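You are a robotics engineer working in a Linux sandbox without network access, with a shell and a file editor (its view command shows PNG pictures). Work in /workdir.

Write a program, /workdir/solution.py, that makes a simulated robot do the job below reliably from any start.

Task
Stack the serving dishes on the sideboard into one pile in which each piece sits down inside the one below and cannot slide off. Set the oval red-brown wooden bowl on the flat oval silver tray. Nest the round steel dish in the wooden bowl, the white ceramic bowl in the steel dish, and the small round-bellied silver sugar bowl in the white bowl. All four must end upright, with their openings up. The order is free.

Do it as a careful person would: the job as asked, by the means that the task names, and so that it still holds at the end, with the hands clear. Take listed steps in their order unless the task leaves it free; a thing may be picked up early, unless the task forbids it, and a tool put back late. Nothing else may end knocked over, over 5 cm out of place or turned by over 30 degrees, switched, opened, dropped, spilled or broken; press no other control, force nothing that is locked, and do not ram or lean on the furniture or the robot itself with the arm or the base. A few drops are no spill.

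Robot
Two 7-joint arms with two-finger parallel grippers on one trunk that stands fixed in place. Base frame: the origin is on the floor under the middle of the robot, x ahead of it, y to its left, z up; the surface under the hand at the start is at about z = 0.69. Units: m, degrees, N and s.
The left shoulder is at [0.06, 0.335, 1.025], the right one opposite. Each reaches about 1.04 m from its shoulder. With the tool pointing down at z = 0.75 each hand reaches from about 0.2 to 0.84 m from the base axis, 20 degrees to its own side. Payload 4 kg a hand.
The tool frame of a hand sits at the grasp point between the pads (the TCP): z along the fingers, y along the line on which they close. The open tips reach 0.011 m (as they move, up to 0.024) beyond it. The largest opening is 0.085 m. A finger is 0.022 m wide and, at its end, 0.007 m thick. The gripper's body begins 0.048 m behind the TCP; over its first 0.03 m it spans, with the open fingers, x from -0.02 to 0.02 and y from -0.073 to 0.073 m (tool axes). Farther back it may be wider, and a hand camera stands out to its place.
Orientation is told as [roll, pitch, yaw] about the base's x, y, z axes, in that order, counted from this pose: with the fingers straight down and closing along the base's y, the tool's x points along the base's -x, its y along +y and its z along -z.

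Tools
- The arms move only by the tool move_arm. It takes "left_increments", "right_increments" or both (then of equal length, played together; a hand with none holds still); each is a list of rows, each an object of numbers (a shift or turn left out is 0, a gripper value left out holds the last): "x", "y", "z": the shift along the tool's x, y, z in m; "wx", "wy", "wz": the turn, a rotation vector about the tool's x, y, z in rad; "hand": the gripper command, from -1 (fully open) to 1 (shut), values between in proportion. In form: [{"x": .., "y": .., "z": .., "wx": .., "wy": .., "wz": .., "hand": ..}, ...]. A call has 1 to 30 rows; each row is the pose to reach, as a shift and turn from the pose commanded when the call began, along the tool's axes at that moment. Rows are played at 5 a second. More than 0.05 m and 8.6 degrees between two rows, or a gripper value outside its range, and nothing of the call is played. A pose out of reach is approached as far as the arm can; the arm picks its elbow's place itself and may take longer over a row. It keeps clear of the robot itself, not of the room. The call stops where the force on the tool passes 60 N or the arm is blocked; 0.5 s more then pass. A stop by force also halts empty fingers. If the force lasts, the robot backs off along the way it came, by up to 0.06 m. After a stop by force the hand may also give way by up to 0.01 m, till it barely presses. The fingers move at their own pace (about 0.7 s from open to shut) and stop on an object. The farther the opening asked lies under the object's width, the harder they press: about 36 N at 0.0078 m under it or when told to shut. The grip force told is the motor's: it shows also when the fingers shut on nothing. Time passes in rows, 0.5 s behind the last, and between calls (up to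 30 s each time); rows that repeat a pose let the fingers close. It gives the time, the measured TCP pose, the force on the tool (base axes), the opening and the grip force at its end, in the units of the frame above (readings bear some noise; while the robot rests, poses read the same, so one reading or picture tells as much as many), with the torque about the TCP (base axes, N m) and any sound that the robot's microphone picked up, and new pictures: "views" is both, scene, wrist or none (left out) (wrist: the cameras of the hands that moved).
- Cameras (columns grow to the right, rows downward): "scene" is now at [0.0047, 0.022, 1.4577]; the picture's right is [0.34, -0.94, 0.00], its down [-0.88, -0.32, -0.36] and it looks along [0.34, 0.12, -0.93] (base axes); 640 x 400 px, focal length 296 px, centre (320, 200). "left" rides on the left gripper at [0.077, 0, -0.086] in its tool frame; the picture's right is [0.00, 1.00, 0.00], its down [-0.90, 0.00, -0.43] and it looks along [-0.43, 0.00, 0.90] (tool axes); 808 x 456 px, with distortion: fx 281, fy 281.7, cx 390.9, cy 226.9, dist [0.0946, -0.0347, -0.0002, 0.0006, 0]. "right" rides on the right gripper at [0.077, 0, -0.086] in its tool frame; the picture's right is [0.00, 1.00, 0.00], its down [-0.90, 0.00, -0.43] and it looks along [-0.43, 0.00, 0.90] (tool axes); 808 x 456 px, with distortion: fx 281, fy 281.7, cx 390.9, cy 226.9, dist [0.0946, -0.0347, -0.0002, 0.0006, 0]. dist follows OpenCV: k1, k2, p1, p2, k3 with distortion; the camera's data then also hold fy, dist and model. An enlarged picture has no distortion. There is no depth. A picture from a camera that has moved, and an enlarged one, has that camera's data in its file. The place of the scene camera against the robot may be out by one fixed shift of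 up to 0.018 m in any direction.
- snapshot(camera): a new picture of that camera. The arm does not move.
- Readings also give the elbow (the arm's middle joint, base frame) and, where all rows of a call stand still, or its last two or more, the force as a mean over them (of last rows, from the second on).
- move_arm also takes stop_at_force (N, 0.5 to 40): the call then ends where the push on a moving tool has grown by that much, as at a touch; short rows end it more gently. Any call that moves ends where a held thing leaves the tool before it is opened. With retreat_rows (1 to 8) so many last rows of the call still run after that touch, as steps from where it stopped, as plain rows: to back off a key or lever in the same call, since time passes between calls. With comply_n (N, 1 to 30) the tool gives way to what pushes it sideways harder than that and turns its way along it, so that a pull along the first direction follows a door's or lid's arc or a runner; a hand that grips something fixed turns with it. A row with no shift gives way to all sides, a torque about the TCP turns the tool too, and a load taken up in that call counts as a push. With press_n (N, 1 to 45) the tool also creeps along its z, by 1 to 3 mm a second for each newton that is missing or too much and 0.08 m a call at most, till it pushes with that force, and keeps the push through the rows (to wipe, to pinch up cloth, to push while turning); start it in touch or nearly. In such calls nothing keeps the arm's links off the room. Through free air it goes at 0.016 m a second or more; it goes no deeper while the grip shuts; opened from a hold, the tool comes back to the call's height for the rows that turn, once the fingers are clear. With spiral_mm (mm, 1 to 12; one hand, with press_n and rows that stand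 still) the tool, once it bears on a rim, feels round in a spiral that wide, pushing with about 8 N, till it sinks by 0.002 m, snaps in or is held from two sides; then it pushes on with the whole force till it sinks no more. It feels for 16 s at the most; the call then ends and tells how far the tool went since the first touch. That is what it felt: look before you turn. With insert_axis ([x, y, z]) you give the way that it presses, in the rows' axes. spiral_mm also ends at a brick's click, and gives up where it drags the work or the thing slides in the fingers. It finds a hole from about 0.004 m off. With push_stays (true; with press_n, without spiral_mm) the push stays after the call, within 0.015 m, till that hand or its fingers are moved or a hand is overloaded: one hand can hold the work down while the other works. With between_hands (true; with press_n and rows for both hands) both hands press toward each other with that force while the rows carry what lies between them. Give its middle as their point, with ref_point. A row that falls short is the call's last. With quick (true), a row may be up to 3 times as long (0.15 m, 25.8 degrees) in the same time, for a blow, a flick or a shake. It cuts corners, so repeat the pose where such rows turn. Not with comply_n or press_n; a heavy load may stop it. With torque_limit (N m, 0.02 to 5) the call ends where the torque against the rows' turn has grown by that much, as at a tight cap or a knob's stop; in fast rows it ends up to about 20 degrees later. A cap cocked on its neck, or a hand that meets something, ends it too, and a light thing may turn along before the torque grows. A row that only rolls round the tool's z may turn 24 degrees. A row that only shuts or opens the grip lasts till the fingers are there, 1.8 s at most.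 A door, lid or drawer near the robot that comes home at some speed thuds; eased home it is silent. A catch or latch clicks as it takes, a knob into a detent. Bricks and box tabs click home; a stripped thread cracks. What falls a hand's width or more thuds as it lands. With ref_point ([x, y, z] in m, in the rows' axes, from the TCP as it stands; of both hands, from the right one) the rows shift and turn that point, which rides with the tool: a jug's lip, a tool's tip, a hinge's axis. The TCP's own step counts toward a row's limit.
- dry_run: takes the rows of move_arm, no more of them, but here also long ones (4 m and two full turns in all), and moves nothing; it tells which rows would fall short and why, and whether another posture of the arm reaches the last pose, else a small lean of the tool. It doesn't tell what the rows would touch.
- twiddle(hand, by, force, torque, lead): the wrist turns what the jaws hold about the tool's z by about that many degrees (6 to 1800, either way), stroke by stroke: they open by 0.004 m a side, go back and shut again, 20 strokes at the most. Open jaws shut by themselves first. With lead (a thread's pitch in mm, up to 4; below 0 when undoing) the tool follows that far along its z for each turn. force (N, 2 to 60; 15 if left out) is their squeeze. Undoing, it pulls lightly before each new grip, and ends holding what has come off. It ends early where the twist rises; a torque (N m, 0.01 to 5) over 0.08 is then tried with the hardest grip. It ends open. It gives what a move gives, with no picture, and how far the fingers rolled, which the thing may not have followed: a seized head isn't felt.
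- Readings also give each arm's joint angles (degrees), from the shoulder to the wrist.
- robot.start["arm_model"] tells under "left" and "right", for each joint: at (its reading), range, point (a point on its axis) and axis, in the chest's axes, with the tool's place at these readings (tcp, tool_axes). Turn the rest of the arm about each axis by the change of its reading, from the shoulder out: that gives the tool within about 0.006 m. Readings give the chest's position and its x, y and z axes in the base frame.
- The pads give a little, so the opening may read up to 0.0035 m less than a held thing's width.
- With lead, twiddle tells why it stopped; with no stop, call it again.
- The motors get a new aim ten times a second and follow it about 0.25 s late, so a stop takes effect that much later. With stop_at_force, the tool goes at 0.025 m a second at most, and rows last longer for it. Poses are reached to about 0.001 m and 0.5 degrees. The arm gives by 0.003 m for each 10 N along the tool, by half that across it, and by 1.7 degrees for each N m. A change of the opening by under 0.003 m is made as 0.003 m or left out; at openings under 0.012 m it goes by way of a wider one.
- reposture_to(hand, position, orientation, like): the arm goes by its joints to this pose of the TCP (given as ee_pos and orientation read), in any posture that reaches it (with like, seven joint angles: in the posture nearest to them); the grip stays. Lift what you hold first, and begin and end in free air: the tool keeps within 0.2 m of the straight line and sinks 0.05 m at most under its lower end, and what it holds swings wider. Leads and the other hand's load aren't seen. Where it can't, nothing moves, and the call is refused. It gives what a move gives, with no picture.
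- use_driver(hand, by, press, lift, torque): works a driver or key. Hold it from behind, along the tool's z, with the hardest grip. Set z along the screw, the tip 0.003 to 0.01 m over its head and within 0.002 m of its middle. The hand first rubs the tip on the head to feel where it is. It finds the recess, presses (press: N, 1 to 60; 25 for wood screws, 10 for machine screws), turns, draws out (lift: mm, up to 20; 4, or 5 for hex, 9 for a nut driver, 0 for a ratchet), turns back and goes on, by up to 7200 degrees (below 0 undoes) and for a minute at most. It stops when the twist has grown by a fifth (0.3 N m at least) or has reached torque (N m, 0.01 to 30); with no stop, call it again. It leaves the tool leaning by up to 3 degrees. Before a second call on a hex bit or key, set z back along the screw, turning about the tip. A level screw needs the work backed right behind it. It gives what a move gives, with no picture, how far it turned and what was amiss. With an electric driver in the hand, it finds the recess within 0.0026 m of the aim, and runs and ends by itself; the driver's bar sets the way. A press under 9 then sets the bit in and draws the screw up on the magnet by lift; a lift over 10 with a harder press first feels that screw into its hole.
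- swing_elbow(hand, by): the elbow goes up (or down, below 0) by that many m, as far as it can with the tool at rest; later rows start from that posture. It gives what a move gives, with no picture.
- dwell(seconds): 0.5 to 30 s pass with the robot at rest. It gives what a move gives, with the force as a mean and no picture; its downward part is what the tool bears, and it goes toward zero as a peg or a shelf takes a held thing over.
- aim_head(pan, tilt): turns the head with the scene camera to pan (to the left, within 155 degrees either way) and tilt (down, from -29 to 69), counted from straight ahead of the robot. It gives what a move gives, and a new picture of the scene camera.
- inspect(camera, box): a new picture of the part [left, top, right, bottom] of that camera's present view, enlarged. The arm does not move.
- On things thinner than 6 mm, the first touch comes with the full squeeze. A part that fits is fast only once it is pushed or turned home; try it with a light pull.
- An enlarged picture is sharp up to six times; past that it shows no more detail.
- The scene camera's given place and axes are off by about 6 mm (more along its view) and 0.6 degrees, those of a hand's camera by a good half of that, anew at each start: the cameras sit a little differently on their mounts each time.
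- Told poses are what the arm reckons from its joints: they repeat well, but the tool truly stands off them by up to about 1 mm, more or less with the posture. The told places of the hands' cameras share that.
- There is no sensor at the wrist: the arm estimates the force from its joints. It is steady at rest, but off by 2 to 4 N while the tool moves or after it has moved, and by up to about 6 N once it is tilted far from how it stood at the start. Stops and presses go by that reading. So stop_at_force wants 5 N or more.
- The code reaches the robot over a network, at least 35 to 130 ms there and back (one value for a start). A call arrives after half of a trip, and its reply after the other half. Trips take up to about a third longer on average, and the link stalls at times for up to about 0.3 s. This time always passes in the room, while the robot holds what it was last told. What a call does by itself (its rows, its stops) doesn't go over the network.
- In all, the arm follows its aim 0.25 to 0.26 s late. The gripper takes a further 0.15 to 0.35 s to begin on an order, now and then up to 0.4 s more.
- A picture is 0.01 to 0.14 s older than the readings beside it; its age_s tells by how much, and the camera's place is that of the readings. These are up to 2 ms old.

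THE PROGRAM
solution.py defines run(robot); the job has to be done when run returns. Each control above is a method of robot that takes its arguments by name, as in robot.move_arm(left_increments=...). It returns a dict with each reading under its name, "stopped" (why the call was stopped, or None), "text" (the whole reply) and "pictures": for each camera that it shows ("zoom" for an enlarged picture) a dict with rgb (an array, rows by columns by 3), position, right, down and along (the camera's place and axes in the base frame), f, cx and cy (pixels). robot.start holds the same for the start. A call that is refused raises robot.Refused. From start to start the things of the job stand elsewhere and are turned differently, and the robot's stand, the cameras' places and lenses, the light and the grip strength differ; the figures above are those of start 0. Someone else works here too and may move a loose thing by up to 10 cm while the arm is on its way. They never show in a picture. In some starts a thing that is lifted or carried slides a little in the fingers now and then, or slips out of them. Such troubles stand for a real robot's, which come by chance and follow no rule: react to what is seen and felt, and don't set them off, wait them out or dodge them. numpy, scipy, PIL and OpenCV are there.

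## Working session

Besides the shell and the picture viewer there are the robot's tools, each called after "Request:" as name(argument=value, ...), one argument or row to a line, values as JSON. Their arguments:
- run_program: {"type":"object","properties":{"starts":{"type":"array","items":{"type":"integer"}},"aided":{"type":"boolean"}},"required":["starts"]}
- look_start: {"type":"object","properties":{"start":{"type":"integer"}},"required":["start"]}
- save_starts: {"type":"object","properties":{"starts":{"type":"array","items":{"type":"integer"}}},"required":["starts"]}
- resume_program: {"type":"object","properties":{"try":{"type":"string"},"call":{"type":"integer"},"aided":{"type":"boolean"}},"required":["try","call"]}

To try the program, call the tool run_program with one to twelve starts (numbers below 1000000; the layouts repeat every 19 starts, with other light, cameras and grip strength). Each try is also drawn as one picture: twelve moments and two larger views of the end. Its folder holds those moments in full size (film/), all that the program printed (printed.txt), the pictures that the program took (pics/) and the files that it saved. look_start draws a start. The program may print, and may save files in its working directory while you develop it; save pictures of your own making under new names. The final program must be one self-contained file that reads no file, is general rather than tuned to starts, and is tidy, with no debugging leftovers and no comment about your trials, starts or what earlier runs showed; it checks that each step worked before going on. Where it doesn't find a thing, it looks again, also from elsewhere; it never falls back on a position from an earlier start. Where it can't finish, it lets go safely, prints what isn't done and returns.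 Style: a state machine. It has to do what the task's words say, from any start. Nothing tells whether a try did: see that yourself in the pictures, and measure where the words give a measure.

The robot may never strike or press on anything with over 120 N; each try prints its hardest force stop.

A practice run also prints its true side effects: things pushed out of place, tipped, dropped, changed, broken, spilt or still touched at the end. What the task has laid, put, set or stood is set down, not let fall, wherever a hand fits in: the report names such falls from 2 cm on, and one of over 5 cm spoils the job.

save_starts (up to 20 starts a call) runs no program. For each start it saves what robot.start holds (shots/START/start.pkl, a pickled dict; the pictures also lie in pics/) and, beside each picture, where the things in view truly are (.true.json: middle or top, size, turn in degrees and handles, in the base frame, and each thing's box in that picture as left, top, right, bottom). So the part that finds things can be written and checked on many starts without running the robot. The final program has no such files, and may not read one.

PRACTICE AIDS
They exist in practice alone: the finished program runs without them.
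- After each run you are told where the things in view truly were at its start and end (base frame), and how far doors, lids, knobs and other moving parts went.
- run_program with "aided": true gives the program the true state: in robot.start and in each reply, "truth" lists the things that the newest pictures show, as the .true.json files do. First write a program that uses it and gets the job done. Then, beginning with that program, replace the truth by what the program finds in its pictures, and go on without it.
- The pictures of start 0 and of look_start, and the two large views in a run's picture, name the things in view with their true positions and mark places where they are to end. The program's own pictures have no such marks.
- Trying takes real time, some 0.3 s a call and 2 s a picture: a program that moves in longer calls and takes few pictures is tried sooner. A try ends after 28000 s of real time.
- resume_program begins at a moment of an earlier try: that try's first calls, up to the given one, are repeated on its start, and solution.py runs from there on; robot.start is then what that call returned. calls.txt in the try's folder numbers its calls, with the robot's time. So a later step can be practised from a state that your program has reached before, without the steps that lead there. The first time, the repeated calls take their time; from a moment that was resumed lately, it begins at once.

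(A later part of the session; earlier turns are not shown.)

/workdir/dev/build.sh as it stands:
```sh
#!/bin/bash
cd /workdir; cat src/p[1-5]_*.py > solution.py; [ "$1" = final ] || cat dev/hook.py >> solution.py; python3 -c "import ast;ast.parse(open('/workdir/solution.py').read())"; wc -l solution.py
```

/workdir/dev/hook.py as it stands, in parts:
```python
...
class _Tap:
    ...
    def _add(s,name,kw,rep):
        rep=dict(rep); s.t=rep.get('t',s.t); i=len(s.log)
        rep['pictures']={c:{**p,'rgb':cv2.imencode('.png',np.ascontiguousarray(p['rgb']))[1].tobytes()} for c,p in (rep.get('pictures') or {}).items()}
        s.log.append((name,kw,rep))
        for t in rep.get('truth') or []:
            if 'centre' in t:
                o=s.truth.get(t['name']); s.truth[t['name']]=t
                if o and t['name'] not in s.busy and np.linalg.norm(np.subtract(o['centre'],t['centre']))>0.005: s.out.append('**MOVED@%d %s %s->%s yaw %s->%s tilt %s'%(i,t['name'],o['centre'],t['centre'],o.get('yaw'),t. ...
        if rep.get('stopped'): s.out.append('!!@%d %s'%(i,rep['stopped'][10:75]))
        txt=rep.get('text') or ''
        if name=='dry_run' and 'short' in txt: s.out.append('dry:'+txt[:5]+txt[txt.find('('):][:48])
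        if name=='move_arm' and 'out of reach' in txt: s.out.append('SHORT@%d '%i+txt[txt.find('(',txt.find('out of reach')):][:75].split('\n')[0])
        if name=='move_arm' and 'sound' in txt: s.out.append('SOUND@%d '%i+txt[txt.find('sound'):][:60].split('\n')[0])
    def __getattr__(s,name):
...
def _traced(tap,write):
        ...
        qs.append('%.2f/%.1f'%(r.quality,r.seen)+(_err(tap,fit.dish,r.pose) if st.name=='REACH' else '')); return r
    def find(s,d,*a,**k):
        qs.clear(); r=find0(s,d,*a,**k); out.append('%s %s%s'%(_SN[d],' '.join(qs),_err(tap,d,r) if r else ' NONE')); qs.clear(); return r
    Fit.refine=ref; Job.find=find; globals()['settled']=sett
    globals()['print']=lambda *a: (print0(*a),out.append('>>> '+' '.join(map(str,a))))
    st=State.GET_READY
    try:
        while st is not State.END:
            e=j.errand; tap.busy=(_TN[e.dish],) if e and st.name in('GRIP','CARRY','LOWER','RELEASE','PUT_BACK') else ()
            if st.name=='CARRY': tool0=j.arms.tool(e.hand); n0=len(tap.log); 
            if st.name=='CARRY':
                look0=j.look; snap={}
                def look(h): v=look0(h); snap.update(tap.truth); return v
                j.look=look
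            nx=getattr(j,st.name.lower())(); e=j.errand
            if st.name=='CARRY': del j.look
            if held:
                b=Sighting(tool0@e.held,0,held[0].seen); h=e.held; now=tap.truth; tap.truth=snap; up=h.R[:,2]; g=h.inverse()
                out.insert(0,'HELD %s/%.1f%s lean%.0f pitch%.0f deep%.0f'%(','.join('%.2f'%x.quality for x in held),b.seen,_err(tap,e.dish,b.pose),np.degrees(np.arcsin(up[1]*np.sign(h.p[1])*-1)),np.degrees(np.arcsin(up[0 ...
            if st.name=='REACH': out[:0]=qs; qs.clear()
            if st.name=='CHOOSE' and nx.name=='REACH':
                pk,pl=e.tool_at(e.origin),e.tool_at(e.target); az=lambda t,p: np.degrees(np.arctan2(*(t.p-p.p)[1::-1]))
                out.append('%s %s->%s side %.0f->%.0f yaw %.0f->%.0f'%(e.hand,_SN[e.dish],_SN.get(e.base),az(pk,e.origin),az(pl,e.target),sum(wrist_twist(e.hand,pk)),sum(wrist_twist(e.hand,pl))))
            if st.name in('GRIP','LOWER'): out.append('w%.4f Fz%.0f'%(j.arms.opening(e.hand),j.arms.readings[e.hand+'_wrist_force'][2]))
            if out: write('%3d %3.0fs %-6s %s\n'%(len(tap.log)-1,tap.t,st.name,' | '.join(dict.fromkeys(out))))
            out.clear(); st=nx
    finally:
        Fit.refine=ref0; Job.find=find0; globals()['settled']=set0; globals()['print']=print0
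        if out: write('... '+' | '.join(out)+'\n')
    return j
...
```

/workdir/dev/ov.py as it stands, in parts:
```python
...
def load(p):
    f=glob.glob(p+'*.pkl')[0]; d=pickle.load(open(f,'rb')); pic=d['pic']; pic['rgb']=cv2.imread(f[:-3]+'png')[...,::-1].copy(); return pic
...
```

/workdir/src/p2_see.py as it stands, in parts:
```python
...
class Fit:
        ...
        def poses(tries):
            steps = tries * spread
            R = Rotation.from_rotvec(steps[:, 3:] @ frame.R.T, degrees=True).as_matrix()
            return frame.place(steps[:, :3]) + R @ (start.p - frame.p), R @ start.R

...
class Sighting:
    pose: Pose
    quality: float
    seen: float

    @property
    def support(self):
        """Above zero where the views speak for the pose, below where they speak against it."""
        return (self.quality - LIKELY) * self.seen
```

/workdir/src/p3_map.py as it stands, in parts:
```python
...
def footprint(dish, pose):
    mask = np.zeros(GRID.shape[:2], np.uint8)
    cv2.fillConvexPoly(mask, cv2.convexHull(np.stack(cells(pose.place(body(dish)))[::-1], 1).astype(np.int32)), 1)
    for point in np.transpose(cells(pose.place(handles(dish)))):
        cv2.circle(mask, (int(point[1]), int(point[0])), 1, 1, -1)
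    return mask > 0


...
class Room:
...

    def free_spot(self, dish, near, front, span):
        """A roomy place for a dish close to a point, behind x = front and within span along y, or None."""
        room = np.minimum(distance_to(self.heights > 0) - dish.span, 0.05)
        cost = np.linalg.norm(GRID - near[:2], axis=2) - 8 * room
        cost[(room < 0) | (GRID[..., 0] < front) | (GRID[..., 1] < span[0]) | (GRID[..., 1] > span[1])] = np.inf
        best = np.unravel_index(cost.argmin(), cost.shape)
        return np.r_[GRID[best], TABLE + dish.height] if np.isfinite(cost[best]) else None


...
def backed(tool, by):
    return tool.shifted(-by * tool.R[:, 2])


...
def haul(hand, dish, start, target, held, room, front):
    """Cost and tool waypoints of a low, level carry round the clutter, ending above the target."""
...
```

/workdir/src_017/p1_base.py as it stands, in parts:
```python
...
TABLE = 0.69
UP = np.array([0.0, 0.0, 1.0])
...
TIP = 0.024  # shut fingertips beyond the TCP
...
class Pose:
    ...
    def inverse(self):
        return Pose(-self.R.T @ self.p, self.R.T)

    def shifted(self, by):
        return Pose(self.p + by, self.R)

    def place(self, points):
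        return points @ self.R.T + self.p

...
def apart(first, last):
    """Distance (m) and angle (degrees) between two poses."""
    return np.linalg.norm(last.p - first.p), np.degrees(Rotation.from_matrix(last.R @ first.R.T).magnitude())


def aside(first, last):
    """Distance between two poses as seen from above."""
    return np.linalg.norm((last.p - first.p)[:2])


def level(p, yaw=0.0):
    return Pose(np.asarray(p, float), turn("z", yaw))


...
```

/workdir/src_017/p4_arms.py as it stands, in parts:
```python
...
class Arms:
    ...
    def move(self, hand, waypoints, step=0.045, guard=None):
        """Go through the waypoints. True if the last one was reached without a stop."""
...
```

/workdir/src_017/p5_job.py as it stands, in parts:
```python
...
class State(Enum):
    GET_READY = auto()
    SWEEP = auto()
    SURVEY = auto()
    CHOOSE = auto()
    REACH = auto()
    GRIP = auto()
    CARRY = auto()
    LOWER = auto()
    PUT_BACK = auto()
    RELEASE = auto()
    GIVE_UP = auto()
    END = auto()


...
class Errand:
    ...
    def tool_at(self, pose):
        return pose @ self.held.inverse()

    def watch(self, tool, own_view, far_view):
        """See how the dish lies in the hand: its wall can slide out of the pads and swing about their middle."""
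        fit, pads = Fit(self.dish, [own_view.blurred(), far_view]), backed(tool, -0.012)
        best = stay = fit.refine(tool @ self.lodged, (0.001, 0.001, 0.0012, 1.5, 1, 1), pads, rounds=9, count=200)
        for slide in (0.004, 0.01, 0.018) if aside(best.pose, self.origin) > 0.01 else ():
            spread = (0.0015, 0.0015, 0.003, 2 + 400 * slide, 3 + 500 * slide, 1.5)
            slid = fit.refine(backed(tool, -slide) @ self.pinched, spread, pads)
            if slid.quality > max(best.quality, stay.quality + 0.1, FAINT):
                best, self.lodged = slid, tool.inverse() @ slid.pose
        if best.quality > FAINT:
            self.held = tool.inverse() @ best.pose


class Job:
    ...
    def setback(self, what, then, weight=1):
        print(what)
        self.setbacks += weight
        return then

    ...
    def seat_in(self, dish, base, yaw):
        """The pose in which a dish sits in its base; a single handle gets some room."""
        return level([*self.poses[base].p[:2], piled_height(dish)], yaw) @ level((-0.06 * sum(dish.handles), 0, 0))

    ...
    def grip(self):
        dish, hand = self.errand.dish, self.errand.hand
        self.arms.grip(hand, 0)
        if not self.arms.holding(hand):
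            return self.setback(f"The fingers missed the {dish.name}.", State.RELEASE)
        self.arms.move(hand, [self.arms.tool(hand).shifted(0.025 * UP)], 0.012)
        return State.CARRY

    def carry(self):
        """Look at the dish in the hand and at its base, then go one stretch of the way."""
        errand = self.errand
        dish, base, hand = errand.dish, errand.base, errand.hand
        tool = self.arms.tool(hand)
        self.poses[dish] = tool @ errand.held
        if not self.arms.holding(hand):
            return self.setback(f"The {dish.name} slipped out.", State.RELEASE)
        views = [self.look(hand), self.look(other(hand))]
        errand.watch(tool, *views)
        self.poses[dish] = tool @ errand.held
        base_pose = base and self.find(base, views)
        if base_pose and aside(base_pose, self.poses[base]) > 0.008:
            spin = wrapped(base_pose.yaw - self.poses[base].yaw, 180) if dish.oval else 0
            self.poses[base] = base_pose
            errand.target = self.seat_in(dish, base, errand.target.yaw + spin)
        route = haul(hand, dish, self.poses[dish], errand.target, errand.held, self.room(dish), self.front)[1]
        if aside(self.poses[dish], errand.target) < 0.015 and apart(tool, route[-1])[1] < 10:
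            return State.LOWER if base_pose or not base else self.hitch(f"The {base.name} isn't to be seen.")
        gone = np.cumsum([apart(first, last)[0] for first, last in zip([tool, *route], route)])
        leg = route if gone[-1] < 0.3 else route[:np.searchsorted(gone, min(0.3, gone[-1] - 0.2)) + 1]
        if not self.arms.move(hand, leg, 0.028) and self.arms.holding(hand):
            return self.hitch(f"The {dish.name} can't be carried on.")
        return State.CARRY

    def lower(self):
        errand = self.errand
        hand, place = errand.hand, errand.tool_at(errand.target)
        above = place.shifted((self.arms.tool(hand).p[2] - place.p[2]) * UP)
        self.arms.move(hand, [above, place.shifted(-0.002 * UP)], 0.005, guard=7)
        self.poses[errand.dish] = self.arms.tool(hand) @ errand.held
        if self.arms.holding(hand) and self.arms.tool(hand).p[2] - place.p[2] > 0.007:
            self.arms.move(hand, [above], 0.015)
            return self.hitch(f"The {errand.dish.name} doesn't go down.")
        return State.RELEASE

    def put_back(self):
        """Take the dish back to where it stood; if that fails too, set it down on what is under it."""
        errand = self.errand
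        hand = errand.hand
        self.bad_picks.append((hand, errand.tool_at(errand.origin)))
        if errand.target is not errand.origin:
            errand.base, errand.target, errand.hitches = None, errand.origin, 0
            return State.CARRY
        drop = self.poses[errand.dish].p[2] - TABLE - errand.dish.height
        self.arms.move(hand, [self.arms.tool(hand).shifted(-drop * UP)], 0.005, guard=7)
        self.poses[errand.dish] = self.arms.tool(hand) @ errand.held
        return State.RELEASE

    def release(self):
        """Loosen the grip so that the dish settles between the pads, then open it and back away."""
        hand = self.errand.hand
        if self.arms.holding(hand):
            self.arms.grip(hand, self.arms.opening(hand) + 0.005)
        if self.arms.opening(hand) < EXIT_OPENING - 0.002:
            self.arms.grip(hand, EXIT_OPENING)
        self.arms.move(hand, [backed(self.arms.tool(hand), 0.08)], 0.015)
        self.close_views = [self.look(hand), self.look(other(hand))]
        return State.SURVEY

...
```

View /workdir/runs/018_start42/film.png

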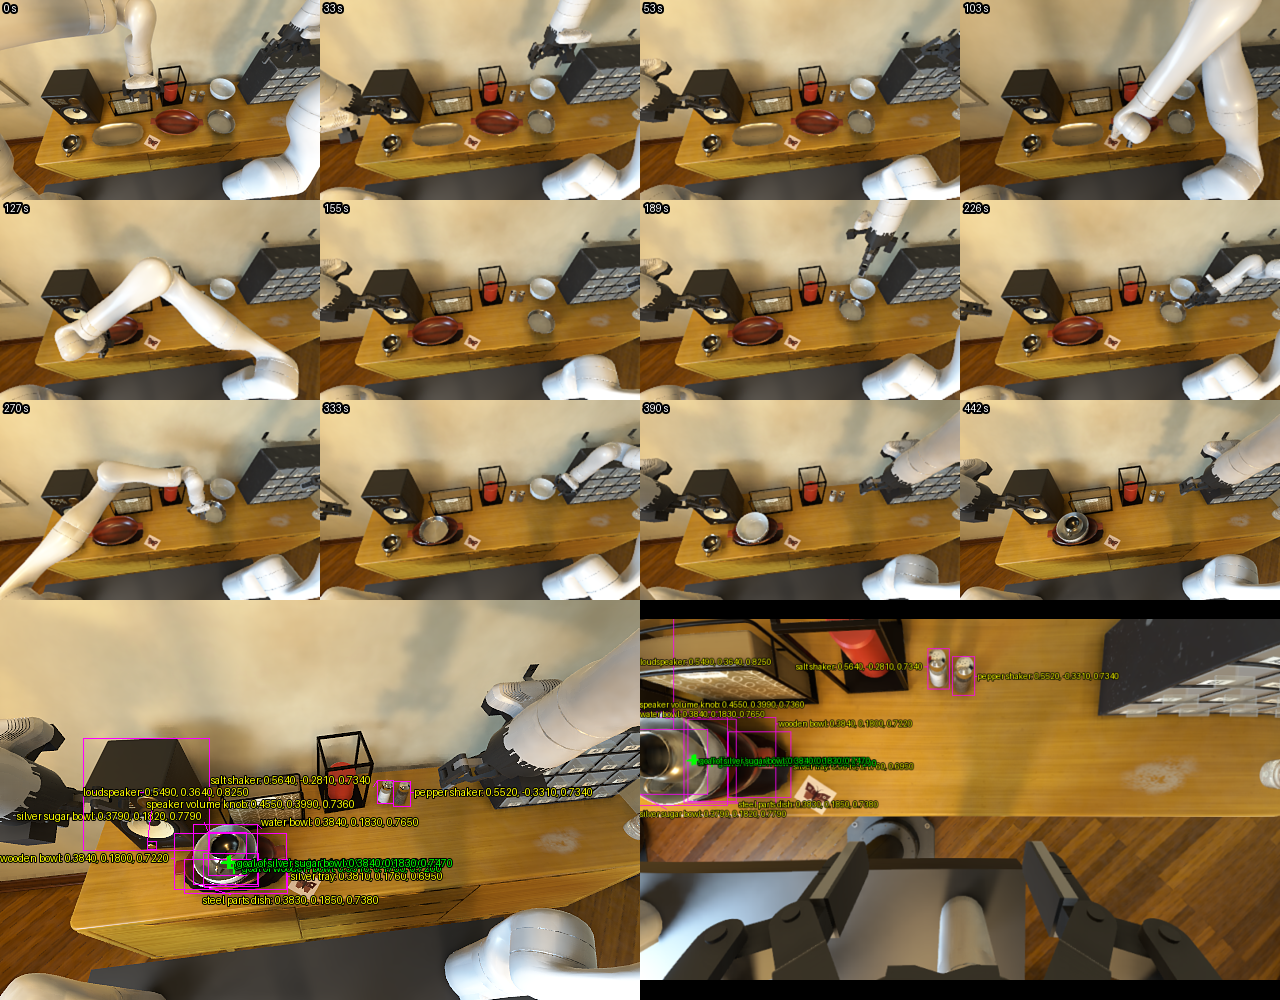

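```bash
cd /workdir; python3 - <<'E'
p='src/p5_job.py'; s=open(p).read()
def rep(a,b):
    global s
    assert s.count(a)==1,(s.count(a),a); s=s.replace(a,b)
rep('''    PUT_BACK = auto()
''','''    PUT_BACK = auto()
    SET_DOWN = auto()
''')
rep('''    def watch(self, tool,''','''    @property
    def loose(self):
        """Whether the dish has slid to the fingertips or swung far."""
        return self.held.inverse().place(TIP * UP)[2] > -0.012 or apart(self.held, self.pinched)[1] > 14

    def watch(self, tool,''')
rep('''        self.poses[dish] = tool @ errand.held
        base_pose''','''        pose = self.poses[dish] = tool @ errand.held
        room = self.room(dish)
        if (errand.loose or errand.hitches) and room.is_free(dish, pose) and pose.p[0] > self.front - 0.02:
            return self.setback(f"The {dish.name} needs a new grip.", State.SET_DOWN)
        base_pose''')
rep('''            errand.target = self.seat_in(dish, base, errand.target.yaw + spin)
        route = haul(hand, dish, self.poses[dish], errand.target, errand.held, self.room(dish), self.front)[1]
        if aside(self.poses[dish], errand.target) < 0.015''','''            errand.target, room = self.seat_in(dish, base, errand.target.yaw + spin), self.room(dish)
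        route = haul(hand, dish, pose, errand.target, errand.held, room, self.front)[1]
        if aside(pose, errand.target) < 0.015''')
rep("if not self.arms.move(hand, leg, 0.028) and","if not self.arms.move(hand, leg, 0.028, guard=12 if errand.loose else None) and")
rep("place.p[2] > 0.007:","place.p[2] > 0.011:")
a=s.index("    def put_back(self):"); b=s.index("    def release(self):")
s=s[:a]+'''    def put_back(self):
        """Take the dish back to where it stood, unless that is what has failed."""
        errand = self.errand
        self.bad_picks.append((errand.hand, errand.tool_at(errand.origin)))
        if errand.target is errand.origin:
            return State.SET_DOWN
        errand.base, errand.target, errand.hitches = None, errand.origin, 0
        return State.CARRY

    def set_down(self):
        """Lower the dish, as it hangs, onto what is under it."""
        errand = self.errand
        dish, hand = errand.dish, errand.hand
        tool, pose = self.arms.tool(hand), self.poses[dish]
        standing = self.poses[dish] = level([*pose.p[:2], TABLE + dish.height], pose.yaw)
        drop = backed(tool, -TIP).p[2] - backed(errand.tool_at(standing), -TIP).p[2]
        self.arms.move(hand, [tool.shifted(-drop * UP)], 0.005, guard=7)
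        return State.RELEASE

'''+s[b:]
rep("self.arms.move(hand, [backed(self.arms.tool(hand), 0.08)], 0.015)","self.arms.move(hand, [backed(self.arms.tool(hand), 0.08)], 0.015, guard=12)")
open(p,'w').write(s)
p='src/p3_map.py'; s=open(p).read()
rep('''    def free_spot(self''','''    def is_free(self, dish, pose):
        """Whether nothing stands under a dish."""
        return not self.heights[footprint(dish, pose)].any()

    def free_spot(self''')
open(p,'w').write(s)
p='dev/hook.py'; s=open(p).read()
s=s.replace("'RELEASE','PUT_BACK')","'RELEASE','PUT_BACK','SET_DOWN')").replace("st.name in('GRIP','LOWER')","st.name in('GRIP','LOWER','SET_DOWN')")
s=s.replace("        if name=='move_arm' and 'sound'","        if 'leant' in txt: s.out.append('!!LEANT@%d '%i+[l for l in txt.split('\\n') if 'leant' in l][0])\n        if name=='move_arm' and 'sound'")
open(p,'w').write(s)
E
dev/build.sh; python3 - <<'E'
import pickle,glob
for f in sorted(glob.glob('/workdir/runs/01[1-8]_*/log.pkl')):
    L=pickle.load(open(f,'rb')); hits=[(i,l) for i,(n,kw,r) in enumerate(L) for l in (r.get('text') or '').split('\n') if 'leant' in l or 'touch' in l and 'stopped' not in l]
    big=[(i,h,r[h+'_wrist_force']) for i,(n,kw,r) in enumerate(L) for h in ('left','right') if h+'_wrist_force' in r and sum(x*x for x in r[h+'_wrist_force'])>100]
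    if hits or big: print(f[14:-8],hits[:3],big[:3])
E
```

```text
1244 solution.py
018_start42 [(97, 'the right wrist leant on something, up to 4 N')] [(94, 'right', [-3.3, 20.4, -9.2])]
```

Request:
run_program(
  starts=[42,31,50,51,52,53,54,55],
  aided=true,
)

```text
start 42: the program ran to its end; ended at 342 s after 152 calls; force stops 0; side effects: none; picture: runs/019_start42/film.png
truly, at the start (base frame, m): wooden bowl middle [0.394, -0.149, 0.719], turned -98.0 degrees; silver tray middle [0.381, 0.176, 0.695], turned -92.0 degrees; steel parts dish middle [0.375, -0.395, 0.711], turned 179.0 degrees; wooden bowl top [0.394, -0.149, 0.698], turned -98.0 degrees; water bowl middle [0.597, -0.481, 0.719], turned -22.0 degrees; parts dish top [0.375, -0.395, 0.704], turned 179.0 degrees; silver sugar bowl middle [0.325, 0.393, 0.729], turned 176.0 degrees; water bowl top [0.597, -0.481, 0.695], turned -22.0 degrees; top left small parts cabinet drawer middle [0.559, -0.675, 0.938], slid to 0.0 (shut 0.0, open 0.125); second left small parts cabinet drawer middle [0.559, -0.675, 0.865], slid to 0.0 (shut 0.0, open 0.125); top second small parts cabinet drawer middle [0.559, -0.772, 0.938], slid to 0.0 (shut 0.0, open 0.125); sealed napkin carton middle [0.538, 0.085, 0.764], turned -87.0 degrees; second second small parts cabinet drawer middle [0.559, -0.772, 0.865], slid to 0.0 (shut 0.0, open 0.125); third left small parts cabinet drawer middle [0.559, -0.675, 0.792], slid to 0.0 (shut 0.0, open 0.125); moth sticker middle [0.315, -0.005, 0.691], its own corners [[0.31, 0.041, 0.69], [0.27, -0.017, 0.69], [0.319, -0.051, 0.69], [0.359, 0.006, 0.69]], 100% lying open; napkin stand middle [0.538, 0.09, 0.767], turned -87.0 degrees
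truly, at the end (base frame, m): wooden bowl middle [0.384, 0.179, 0.722], turned -89.0 degrees; silver tray middle [0.381, 0.176, 0.695], turned -92.0 degrees; steel parts dish middle [0.383, 0.182, 0.738], turned -177.0 degrees; wooden bowl top [0.384, 0.179, 0.701], turned -89.0 degrees; water bowl middle [0.383, 0.181, 0.761], turned 53.0 degrees; parts dish top [0.383, 0.182, 0.731], turned -177.0 degrees; silver sugar bowl middle [0.378, 0.18, 0.775], turned 165.0 degrees; water bowl top [0.383, 0.182, 0.736], turned 53.0 degrees; loudspeaker middle [0.549, 0.364, 0.825], turned -93.0 degrees; speaker volume knob middle [0.455, 0.399, 0.736], turned to 0.0 degrees (shut 0.0, open 270.0); pepper shaker middle [0.552, -0.331, 0.734], turned -90.0 degrees; salt shaker middle [0.564, -0.281, 0.734], turned -90.0 degrees
truly, parts that move: top left small parts cabinet drawer slides from 0 (shut) to 125 (open) mm: 0 at the start, 0 to 0 on the way, 0 at the end; second left small parts cabinet drawer slides from 0 (shut) to 125 (open) mm: 0 at the start, 0 to 0 on the way, 0 at the end; top second small parts cabinet drawer slides from 0 (shut) to 125 (open) mm: 0 at the start, 0 to 0 on the way, 0 at the end; second second small parts cabinet drawer slides from 0 (shut) to 125 (open) mm: 0 at the start, 0 to 0 on the way, 0 at the end; third left small parts cabinet drawer slides from 0 (shut) to 125 (open) mm: 0 at the start, 0 to 0 on the way, 0 at the end; top third small parts cabinet drawer slides from 0 (shut) to 125 (open) mm: 0 at the start, 0 to 0 on the way, 0 at the end; third second small parts cabinet drawer slides from 0 (shut) to 125 (open) mm: 0 at the start, 0 to 0 on the way, 0 at the end; speaker volume knob turns from 0 (shut) to 270 (open) degrees: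 0 at the start, 0 to 0 on the way, 0 at the end
The pile is complete.

start 31: the program ran to its end; ended at 434 s after 198 calls; force stops 0; side effects: none; picture: runs/019_start31/film.png
truly, at the start (base frame, m): wooden bowl middle [0.355, -0.168, 0.719], turned 68.0 degrees; silver tray middle [0.322, 0.167, 0.696], turned 85.0 degrees; steel parts dish middle [0.361, -0.528, 0.711], turned -3.0 degrees; wooden bowl top [0.355, -0.168, 0.698], turned 68.0 degrees; water bowl middle [0.607, -0.462, 0.719], turned -79.0 degrees; parts dish top [0.361, -0.528, 0.704], turned -3.0 degrees; silver sugar bowl middle [0.339, 0.494, 0.729], turned -67.0 degrees; water bowl top [0.607, -0.462, 0.695], turned -79.0 degrees; top left small parts cabinet drawer middle [0.559, -0.625, 0.938], slid to 0.0 (shut 0.0, open 0.125); second left small parts cabinet drawer middle [0.559, -0.625, 0.865], slid to 0.0 (shut 0.0, open 0.125); top second small parts cabinet drawer middle [0.559, -0.722, 0.938], slid to 0.0 (shut 0.0, open 0.125); second second small parts cabinet drawer middle [0.559, -0.722, 0.865], slid to 0.0 (shut 0.0, open 0.125); third left small parts cabinet drawer middle [0.559, -0.625, 0.792], slid to 0.0 (shut 0.0, open 0.125); sealed napkin carton middle [0.538, 0.135, 0.764], turned -87.0 degrees; moth sticker middle [0.315, 0.045, 0.69], its own corners [[0.31, 0.091, 0.69], [0.27, 0.033, 0.69], [0.319, -0.001, 0.69], [0.359, 0.056, 0.69]], 100% lying open; candle lantern middle [0.6, -0.097, 0.792], turned -86.0 degrees
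truly, at the end (base frame, m): wooden bowl middle [0.321, 0.166, 0.722], turned 78.0 degrees; silver tray middle [0.319, 0.166, 0.695], turned 83.0 degrees; steel parts dish middle [0.321, 0.164, 0.738], turned -119.0 degrees; wooden bowl top [0.321, 0.166, 0.701], turned 78.0 degrees; water bowl middle [0.321, 0.166, 0.762], turned -166.0 degrees; parts dish top [0.321, 0.164, 0.731], turned -119.0 degrees; silver sugar bowl middle [0.321, 0.158, 0.776], turned -59.0 degrees; water bowl top [0.321, 0.166, 0.738], turned -166.0 degrees; loudspeaker middle [0.549, 0.414, 0.825], turned -93.0 degrees; speaker volume knob middle [0.455, 0.449, 0.736], turned to 0.0 degrees (shut 0.0, open 270.0); sealed napkin carton middle [0.538, 0.135, 0.764], turned -87.0 degrees; pepper shaker middle [0.552, -0.281, 0.734], turned -90.0 degrees; top left small parts cabinet drawer middle [0.559, -0.625, 0.938], slid to 0.0 (shut 0.0, open 0.125); salt shaker middle [0.564, -0.231, 0.734], turned -90.0 degrees
truly, parts that move: top left small parts cabinet drawer slides from 0 (shut) to 125 (open) mm: 0 at the start, 0 to 0 on the way, 0 at the end; second left small parts cabinet drawer slides from 0 (shut) to 125 (open) mm: 0 at the start, 0 to 0 on the way, 0 at the end; top second small parts cabinet drawer slides from 0 (shut) to 125 (open) mm: 0 at the start, 0 to 0 on the way, 0 at the end; second second small parts cabinet drawer slides from 0 (shut) to 125 (open) mm: 0 at the start, 0 to 0 on the way, 0 at the end; third left small parts cabinet drawer slides from 0 (shut) to 125 (open) mm: 0 at the start, 0 to 0 on the way, 0 at the end; top third small parts cabinet drawer slides from 0 (shut) to 125 (open) mm: 0 at the start, 0 to 0 on the way, 0 at the end; third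 second small parts cabinet drawer slides from 0 (shut) to 125 (open) mm: 0 at the start, 0 to 0 on the way, 0 at the end; speaker volume knob turns from 0 (shut) to 270 (open) degrees: 0 at the start, 0 to 0 on the way, 0 at the end
The sugar bowl isn't where it was.
The pile is complete.

start 50: the program ran to its end; ended at 624 s after 279 calls; force stops 0; side effects: sugar bowl tipped; picture: runs/019_start50/film.png
truly, at the start (base frame, m): wooden bowl middle [0.355, -0.168, 0.719], turned 68.0 degrees; silver tray middle [0.322, 0.167, 0.696], turned 85.0 degrees; steel parts dish middle [0.361, -0.528, 0.711], turned -3.0 degrees; wooden bowl top [0.355, -0.168, 0.698], turned 68.0 degrees; water bowl middle [0.607, -0.462, 0.719], turned -79.0 degrees; parts dish top [0.361, -0.528, 0.704], turned -3.0 degrees; silver sugar bowl middle [0.339, 0.494, 0.729], turned -67.0 degrees; water bowl top [0.607, -0.462, 0.695], turned -79.0 degrees; top left small parts cabinet drawer middle [0.559, -0.625, 0.938], slid to 0.0 (shut 0.0, open 0.125); second left small parts cabinet drawer middle [0.559, -0.625, 0.865], slid to 0.0 (shut 0.0, open 0.125); top second small parts cabinet drawer middle [0.559, -0.722, 0.938], slid to 0.0 (shut 0.0, open 0.125); third left small parts cabinet drawer middle [0.559, -0.625, 0.792], slid to 0.0 (shut 0.0, open 0.125); second second small parts cabinet drawer middle [0.559, -0.722, 0.865], slid to 0.0 (shut 0.0, open 0.125); third second small parts cabinet drawer middle [0.559, -0.722, 0.792], slid to 0.0 (shut 0.0, open 0.125); bottom left small parts cabinet drawer middle [0.559, -0.625, 0.719], slid to 0.0 (shut 0.0, open 0.125); top third small parts cabinet drawer middle [0.559, -0.819, 0.938],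 slid to 0.0 (shut 0.0, open 0.125)
truly, at the end (base frame, m): wooden bowl middle [0.325, 0.178, 0.723], turned 77.0 degrees; silver tray middle [0.336, 0.168, 0.695], turned 93.0 degrees; steel parts dish middle [0.326, 0.178, 0.739], turned -113.0 degrees; wooden bowl top [0.325, 0.178, 0.702], turned 77.0 degrees; water bowl middle [0.325, 0.175, 0.764], turned 49.0 degrees; parts dish top [0.326, 0.178, 0.732], turned -113.0 degrees; silver sugar bowl middle [0.29, 0.333, 0.724], turned -107.0 degrees; water bowl top [0.325, 0.176, 0.74], turned 49.0 degrees; loudspeaker middle [0.549, 0.414, 0.825], turned -93.0 degrees; speaker volume knob middle [0.455, 0.449, 0.736], turned to 0.0 degrees (shut 0.0, open 270.0); sealed napkin carton middle [0.538, 0.135, 0.764], turned -87.0 degrees; pepper shaker middle [0.552, -0.281, 0.734], turned -90.0 degrees; top left small parts cabinet drawer middle [0.559, -0.625, 0.938], slid to 0.0 (shut 0.0, open 0.125); salt shaker middle [0.564, -0.231, 0.734], turned -90.0 degrees
truly, parts that move: top left small parts cabinet drawer slides from 0 (shut) to 125 (open) mm: 0 at the start, 0 to 0 on the way, 0 at the end; second left small parts cabinet drawer slides from 0 (shut) to 125 (open) mm: 0 at the start, 0 to 0 on the way, 0 at the end; top second small parts cabinet drawer slides from 0 (shut) to 125 (open) mm: 0 at the start, 0 to 0 on the way, 0 at the end; third left small parts cabinet drawer slides from 0 (shut) to 125 (open) mm: 0 at the start, 0 to 0 on the way, 0 at the end; second second small parts cabinet drawer slides from 0 (shut) to 125 (open) mm: 0 at the start, 0 to 0 on the way, 0 at the end; third second small parts cabinet drawer slides from 0 (shut) to 125 (open) mm: 0 at the start, 0 to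 0 on the way, 0 at the end; bottom left small parts cabinet drawer slides from 0 (shut) to 125 (open) mm: 0 at the start, 0 to 0 on the way, 0 at the end; top third small parts cabinet drawer slides from 0 (shut) to 125 (open) mm: 0 at the start, 0 to 0 on the way, 0 at the end
The sugar bowl isn't between the fingers.
The sugar bowl slipped out.
Not found: sugar bowl
Not found: sugar bowl
Not found: sugar bowl
Not found: sugar bowl
Not done: the sugar bowl doesn't sit in the white bowl.

start 51: the program ran to its end; ended at 338 s after 157 calls; force stops 0; side effects: none; picture: runs/019_start51/film.png
truly, at the start (base frame, m): wooden bowl middle [0.394, -0.199, 0.719], turned -98.0 degrees; silver tray middle [0.381, 0.126, 0.695], turned -92.0 degrees; steel parts dish middle [0.37, -0.47, 0.711], turned -90.0 degrees; wooden bowl top [0.394, -0.199, 0.698], turned -98.0 degrees; water bowl middle [0.544, -0.536, 0.719], turned -86.0 degrees; parts dish top [0.37, -0.47, 0.704], turned -90.0 degrees; silver sugar bowl middle [0.382, 0.464, 0.729], turned 177.0 degrees; water bowl top [0.544, -0.536, 0.695], turned -86.0 degrees; top left small parts cabinet drawer middle [0.559, -0.725, 0.938], slid to 0.0 (shut 0.0, open 0.125); second left small parts cabinet drawer middle [0.559, -0.725, 0.865], slid to 0.0 (shut 0.0, open 0.125); sealed napkin carton middle [0.537, 0.035, 0.764], turned -87.0 degrees; top second small parts cabinet drawer middle [0.559, -0.822, 0.938], slid to 0.0 (shut 0.0, open 0.125); third left small parts cabinet drawer middle [0.559, -0.725, 0.792], slid to 0.0 (shut 0.0, open 0.125); second second small parts cabinet drawer middle [0.559, -0.822, 0.865], slid to 0.0 (shut 0.0, open 0.125); napkin stand middle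 [0.538, 0.04, 0.767], turned -87.0 degrees; moth sticker middle [0.315, -0.055, 0.691], its own corners [[0.31, -0.009, 0.69], [0.27, -0.067, 0.69], [0.319, -0.101, 0.69], [0.359, -0.044, 0.69]], 100% lying open
truly, at the end (base frame, m): wooden bowl middle [0.38, 0.129, 0.722], turned -92.0 degrees; silver tray middle [0.381, 0.126, 0.695], turned -92.0 degrees; steel parts dish middle [0.38, 0.128, 0.737], turned -93.0 degrees; water bowl middle [0.379, 0.128, 0.761], turned -37.0 degrees; silver sugar bowl middle [0.376, 0.124, 0.776], turned 176.0 degrees; loudspeaker middle [0.549, 0.314, 0.825], turned -93.0 degrees; speaker volume knob middle [0.455, 0.349, 0.736], turned to 0.0 degrees (shut 0.0, open 270.0); pepper shaker middle [0.552, -0.381, 0.734], turned -90.0 degrees; salt shaker middle [0.564, -0.331, 0.734], turned -90.0 degrees
truly, parts that move: top left small parts cabinet drawer slides from 0 (shut) to 125 (open) mm: 0 at the start, 0 to 0 on the way, 0 at the end; second left small parts cabinet drawer slides from 0 (shut) to 125 (open) mm: 0 at the start, 0 to 0 on the way, 0 at the end; top second small parts cabinet drawer slides from 0 (shut) to 125 (open) mm: 0 at the start, 0 to 0 on the way, 0 at the end; third left small parts cabinet drawer slides from 0 (shut) to 125 (open) mm: 0 at the start, 0 to 0 on the way, 0 at the end; second second small parts cabinet drawer slides from 0 (shut) to 125 (open) mm: 0 at the start, 0 to 0 on the way, 0 at the end; speaker volume knob turns from 0 (shut) to 270 (open) degrees: 0 at the start, 0 to 0 on the way, 0 at the end; top sideboard drawer slides from 0 (shut) to 300 (open) mm: 0 at the start, 0 to 0 on the way, 0 at the end; window end sideboard door turns from 0 (shut) to 100 (open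) degrees: 0 at the start, 0 to 0 on the way, 0 at the end
The pile is complete.

start 52: the program ran to its end; ended at 360 s after 156 calls; force stops 0; side effects: none; picture: runs/019_start52/film.png
truly, at the start (base frame, m): wooden bowl middle [0.335, -0.174, 0.719], turned -86.0 degrees; silver tray middle [0.381, 0.176, 0.695], turned -92.0 degrees; steel parts dish middle [0.339, -0.466, 0.711], turned 66.0 degrees; wooden bowl top [0.335, -0.174, 0.698], turned -86.0 degrees; water bowl middle [0.529, -0.48, 0.719], turned -87.0 degrees; parts dish top [0.339, -0.466, 0.704], turned 66.0 degrees; silver sugar bowl middle [0.363, 0.427, 0.729], turned 43.0 degrees; water bowl top [0.529, -0.48, 0.695], turned -87.0 degrees; top left small parts cabinet drawer middle [0.559, -0.675, 0.938], slid to 0.0 (shut 0.0, open 0.125); second left small parts cabinet drawer middle [0.559, -0.675, 0.865], slid to 0.0 (shut 0.0, open 0.125); top second small parts cabinet drawer middle [0.559, -0.772, 0.938], slid to 0.0 (shut 0.0, open 0.125); third left small parts cabinet drawer middle [0.559, -0.675, 0.792], slid to 0.0 (shut 0.0, open 0.125); second second small parts cabinet drawer middle [0.559, -0.772, 0.865], slid to 0.0 (shut 0.0, open 0.125); third second small parts cabinet drawer middle [0.559, -0.772, 0.792], slid to 0.0 (shut 0.0, open 0.125); bottom left small parts cabinet drawer middle [0.559, -0.675, 0.719], slid to 0.0 (shut 0.0, open 0.125); sealed napkin carton middle [0.538, 0.085, 0.764], turned -87.0 degrees
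truly, at the end (base frame, m): wooden bowl middle [0.381, 0.178, 0.722], turned 89.0 degrees; silver tray middle [0.381, 0.176, 0.695], turned -92.0 degrees; steel parts dish middle [0.381, 0.179, 0.738], turned 51.0 degrees; wooden bowl top [0.381, 0.178, 0.701], turned 89.0 degrees; water bowl middle [0.381, 0.182, 0.765], turned -13.0 degrees; parts dish top [0.381, 0.178, 0.731], turned 51.0 degrees; silver sugar bowl middle [0.388, 0.193, 0.779], turned 49.0 degrees; water bowl top [0.381, 0.181, 0.74], turned -13.0 degrees; loudspeaker middle [0.549, 0.364, 0.825], turned -93.0 degrees; speaker volume knob middle [0.455, 0.399, 0.736], turned to 0.0 degrees (shut 0.0, open 270.0); pepper shaker middle [0.552, -0.331, 0.734], turned -90.0 degrees; salt shaker middle [0.564, -0.281, 0.734], turned -90.0 degrees
truly, parts that move: top left small parts cabinet drawer slides from 0 (shut) to 125 (open) mm: 0 at the start, 0 to 0 on the way, 0 at the end; second left small parts cabinet drawer slides from 0 (shut) to 125 (open) mm: 0 at the start, 0 to 0 on the way, 0 at the end; top second small parts cabinet drawer slides from 0 (shut) to 125 (open) mm: 0 at the start, 0 to 0 on the way, 0 at the end; third left small parts cabinet drawer slides from 0 (shut) to 125 (open) mm: 0 at the start, 0 to 0 on the way, 0 at the end; second second small parts cabinet drawer slides from 0 (shut) to 125 (open) mm: 0 at the start, 0 to 0 on the way, 0 at the end; third second small parts cabinet drawer slides from 0 (shut) to 125 (open) mm: 0 at the start, 0 to 0 on the way, 0 at the end; bottom left small parts cabinet drawer slides from 0 (shut) to 125 (open) mm: 0 at the start, 0 to 0 on the way, 0 at the end; speaker volume knob turns from 0 (shut) to 270 (open) degrees: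 0 at the start, 0 to 0 on the way, 0 at the end
The pile is complete.

start 53: the program ran to its end; ended at 331 s after 157 calls; force stops 0; side effects: none; picture: runs/019_start53/film.png
truly, at the start (base frame, m): wooden bowl middle [0.394, -0.199, 0.719], turned -98.0 degrees; silver tray middle [0.381, 0.126, 0.695], turned -92.0 degrees; steel parts dish middle [0.355, -0.511, 0.711], turned -125.0 degrees; wooden bowl top [0.394, -0.199, 0.698], turned -98.0 degrees; water bowl middle [0.588, -0.566, 0.719], turned 145.0 degrees; parts dish top [0.355, -0.511, 0.704], turned -125.0 degrees; silver sugar bowl middle [0.348, 0.427, 0.729], turned 59.0 degrees; water bowl top [0.588, -0.566, 0.695], turned 145.0 degrees; top left small parts cabinet drawer middle [0.559, -0.724, 0.938], slid to 0.0 (shut 0.0, open 0.125); second left small parts cabinet drawer middle [0.559, -0.724, 0.865], slid to 0.0 (shut 0.0, open 0.125); top second small parts cabinet drawer middle [0.559, -0.821, 0.938], slid to 0.0 (shut 0.0, open 0.125); third left small parts cabinet drawer middle [0.559, -0.724, 0.792], slid to 0.0 (shut 0.0, open 0.125); second second small parts cabinet drawer middle [0.559, -0.821, 0.865], slid to 0.0 (shut 0.0, open 0.125); sealed napkin carton middle [0.537, 0.035, 0.764], turned -87.0 degrees; bottom left small parts cabinet drawer middle [0.559, -0.724, 0.719], slid to 0.0 (shut 0.0, open 0.125); third second small parts cabinet drawer middle [0.559, -0.821, 0.792], slid to 0.0 (shut 0.0, open 0.125)
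truly, at the end (base frame, m): wooden bowl middle [0.381, 0.128, 0.722], turned -91.0 degrees; silver tray middle [0.381, 0.126, 0.695], turned -92.0 degrees; steel parts dish middle [0.381, 0.126, 0.738], turned -129.0 degrees; water bowl middle [0.381, 0.127, 0.761], turned 129.0 degrees; silver sugar bowl middle [0.383, 0.13, 0.775], turned 59.0 degrees; loudspeaker middle [0.549, 0.314, 0.825], turned -93.0 degrees; speaker volume knob middle [0.455, 0.349, 0.736], turned to 0.0 degrees (shut 0.0, open 270.0); pepper shaker middle [0.552, -0.38, 0.734], turned -90.0 degrees; salt shaker middle [0.564, -0.331, 0.734], turned -90.0 degrees
truly, parts that move: top left small parts cabinet drawer slides from 0 (shut) to 125 (open) mm: 0 at the start, 0 to 0 on the way, 0 at the end; second left small parts cabinet drawer slides from 0 (shut) to 125 (open) mm: 0 at the start, 0 to 0 on the way, 0 at the end; top second small parts cabinet drawer slides from 0 (shut) to 125 (open) mm: 0 at the start, 0 to 0 on the way, 0 at the end; third left small parts cabinet drawer slides from 0 (shut) to 125 (open) mm: 0 at the start, 0 to 0 on the way, 0 at the end; second second small parts cabinet drawer slides from 0 (shut) to 125 (open) mm: 0 at the start, 0 to 0 on the way, 0 at the end; bottom left small parts cabinet drawer slides from 0 (shut) to 125 (open) mm: 0 at the start, 0 to 0 on the way, 0 at the end; third second small parts cabinet drawer slides from 0 (shut) to 125 (open) mm: 0 at the start, 0 to 0 on the way, 0 at the end; speaker volume knob turns from 0 (shut) to 270 (open) degrees: 0 at the start, 0 to 0 on the way, 0 at the end
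The pile is complete.

start 54: the program ran to its end; ended at 327 s after 155 calls; force stops 0; side effects: none; picture: runs/019_start54/film.png
truly, at the start (base frame, m): wooden bowl middle [0.436, 0.01, 0.719], turned -87.0 degrees; silver tray middle [0.431, 0.326, 0.695], turned -92.0 degrees; steel parts dish middle [0.408, -0.309, 0.711], turned 7.0 degrees; wooden bowl top [0.436, 0.01, 0.698], turned -87.0 degrees; water bowl middle [0.597, -0.379, 0.719], turned 170.0 degrees; parts dish top [0.408, -0.309, 0.704], turned 7.0 degrees; silver sugar bowl middle [0.427, 0.557, 0.729], turned -125.0 degrees; water bowl top [0.597, -0.379, 0.695], turned 170.0 degrees; sealed napkin carton middle [0.588, 0.235, 0.764], turned -87.0 degrees; candle lantern middle [0.65, 0.003, 0.792], turned -86.0 degrees; pillar candle middle [0.65, 0.003, 0.751], turned -90.0 degrees; napkin stand middle [0.588, 0.24, 0.767], turned -87.0 degrees; top left small parts cabinet drawer middle [0.609, -0.525, 0.938], slid to 0.0 (shut 0.0, open 0.125); second left small parts cabinet drawer middle [0.609, -0.525, 0.865], slid to 0.0 (shut 0.0, open 0.125); moth sticker middle [0.365, 0.145, 0.691], its own corners [[0.36, 0.191, 0.69], [0.32, 0.133, 0.69], [0.369, 0.099, 0.69], [0.409, 0.156, 0.69]], 100% lying open; salt shaker middle [0.614, -0.131, 0.734], turned -90.0 degrees
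truly, at the end (base frame, m): wooden bowl middle [0.432, 0.325, 0.722], turned -97.0 degrees; silver tray middle [0.431, 0.326, 0.695], turned -92.0 degrees; steel parts dish middle [0.433, 0.325, 0.738], turned -6.0 degrees; wooden bowl top [0.432, 0.325, 0.701], turned -97.0 degrees; water bowl middle [0.433, 0.325, 0.761], turned -85.0 degrees; parts dish top [0.433, 0.325, 0.731], turned -6.0 degrees; silver sugar bowl middle [0.425, 0.319, 0.775], turned -134.0 degrees; water bowl top [0.433, 0.325, 0.736], turned -85.0 degrees; top left small parts cabinet drawer middle [0.609, -0.525, 0.938], slid to 0.0 (shut 0.0, open 0.125); moth sticker middle [0.365, 0.145, 0.691], its own corners [[0.36, 0.191, 0.69], [0.32, 0.133, 0.69], [0.369, 0.099, 0.69], [0.409, 0.156, 0.69]], 100% lying open; sealed napkin carton middle [0.588, 0.235, 0.764], turned -87.0 degrees; second left small parts cabinet drawer middle [0.609, -0.525, 0.865], slid to 0.0 (shut 0.0, open 0.125); loudspeaker middle [0.599, 0.514, 0.825], turned -93.0 degrees
truly, parts that move: top left small parts cabinet drawer slides from 0 (shut) to 125 (open) mm: 0 at the start, 0 to 0 on the way, 0 at the end; second left small parts cabinet drawer slides from 0 (shut) to 125 (open) mm: 0 at the start, 0 to 0 on the way, 0 at the end; third left small parts cabinet drawer slides from 0 (shut) to 125 (open) mm: 0 at the start, 0 to 0 on the way, 0 at the end; top second small parts cabinet drawer slides from 0 (shut) to 125 (open) mm: 0 at the start, 0 to 0 on the way, 0 at the end; speaker volume knob turns from 0 (shut) to 270 (open) degrees: 0 at the start, 0 to 0 on the way, 0 at the end; second second small parts cabinet drawer slides from 0 (shut) to 125 (open) mm: 0 at the start, 0 to 0 on the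 way, 0 at the end; top third small parts cabinet drawer slides from 0 (shut) to 125 (open) mm: 0 at the start, 0 to 0 on the way, 0 at the end; second third small parts cabinet drawer slides from 0 (shut) to 125 (open) mm: 0 at the start, 0 to 0 on the way, 0 at the end
The pile is complete.

start 55: the program ran to its end; ended at 348 s after 153 calls; force stops 0; side effects: none; picture: runs/019_start55/film.png
truly, at the start (base frame, m): wooden bowl middle [0.425, -0.311, 0.719], turned -89.0 degrees; silver tray middle [0.431, 0.126, 0.695], turned -92.0 degrees; steel parts dish middle [0.429, -0.581, 0.711], turned -3.0 degrees; wooden bowl top [0.425, -0.311, 0.698], turned -89.0 degrees; water bowl middle [0.619, -0.591, 0.719], turned -82.0 degrees; parts dish top [0.429, -0.581, 0.704], turned -3.0 degrees; silver sugar bowl middle [0.382, 0.353, 0.729], turned 40.0 degrees; water bowl top [0.619, -0.591, 0.695], turned -82.0 degrees; top left small parts cabinet drawer middle [0.609, -0.725, 0.938], slid to 0.0 (shut 0.0, open 0.125); second left small parts cabinet drawer middle [0.609, -0.725, 0.865], slid to 0.0 (shut 0.0, open 0.125); top second small parts cabinet drawer middle [0.609, -0.822, 0.938], slid to 0.0 (shut 0.0, open 0.125); moth sticker middle [0.365, -0.055, 0.691], its own corners [[0.36, -0.009, 0.69], [0.32, -0.067, 0.69], [0.369, -0.101, 0.69], [0.409, -0.044, 0.69]], 100% lying open; third left small parts cabinet drawer middle [0.609, -0.725, 0.792], slid to 0.0 (shut 0.0, open 0.125); sealed napkin carton middle [0.587, 0.035, 0.764], turned -87.0 degrees; second second small parts cabinet drawer middle [0.609, -0.822, 0.865], slid to 0.0 (shut 0.0, open 0.125); napkin stand middle [0.588, 0.04, 0.767], turned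 -87.0 degrees
truly, at the end (base frame, m): wooden bowl middle [0.432, 0.126, 0.722], turned -92.0 degrees; silver tray middle [0.431, 0.126, 0.695], turned -92.0 degrees; steel parts dish middle [0.432, 0.125, 0.738], turned 24.0 degrees; water bowl middle [0.432, 0.125, 0.761], turned -2.0 degrees; silver sugar bowl middle [0.438, 0.129, 0.775], turned 45.0 degrees; water bowl top [0.432, 0.125, 0.736], turned -2.0 degrees; loudspeaker middle [0.599, 0.314, 0.825], turned -93.0 degrees; speaker volume knob middle [0.505, 0.349, 0.736], turned to 0.0 degrees (shut 0.0, open 270.0)
truly, parts that move: top left small parts cabinet drawer slides from 0 (shut) to 125 (open) mm: 0 at the start, 0 to 0 on the way, 0 at the end; second left small parts cabinet drawer slides from 0 (shut) to 125 (open) mm: 0 at the start, 0 to 0 on the way, 0 at the end; top second small parts cabinet drawer slides from 0 (shut) to 125 (open) mm: 0 at the start, 0 to 0 on the way, 0 at the end; third left small parts cabinet drawer slides from 0 (shut) to 125 (open) mm: 0 at the start, 0 to 0 on the way, 0 at the end; second second small parts cabinet drawer slides from 0 (shut) to 125 (open) mm: 0 at the start, 0 to 0 on the way, 0 at the end; third second small parts cabinet drawer slides from 0 (shut) to 125 (open) mm: 0 at the start, 0 to 0 on the way, 0 at the end; bottom left small parts cabinet drawer slides from 0 (shut) to 125 (open) mm: 0 at the start, 0 to 0 on the way, 0 at the end; speaker volume knob turns from 0 (shut) to 270 (open) degrees: 0 at the start, 0 to 0 on the way, 0 at the end
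The pile is complete.
```

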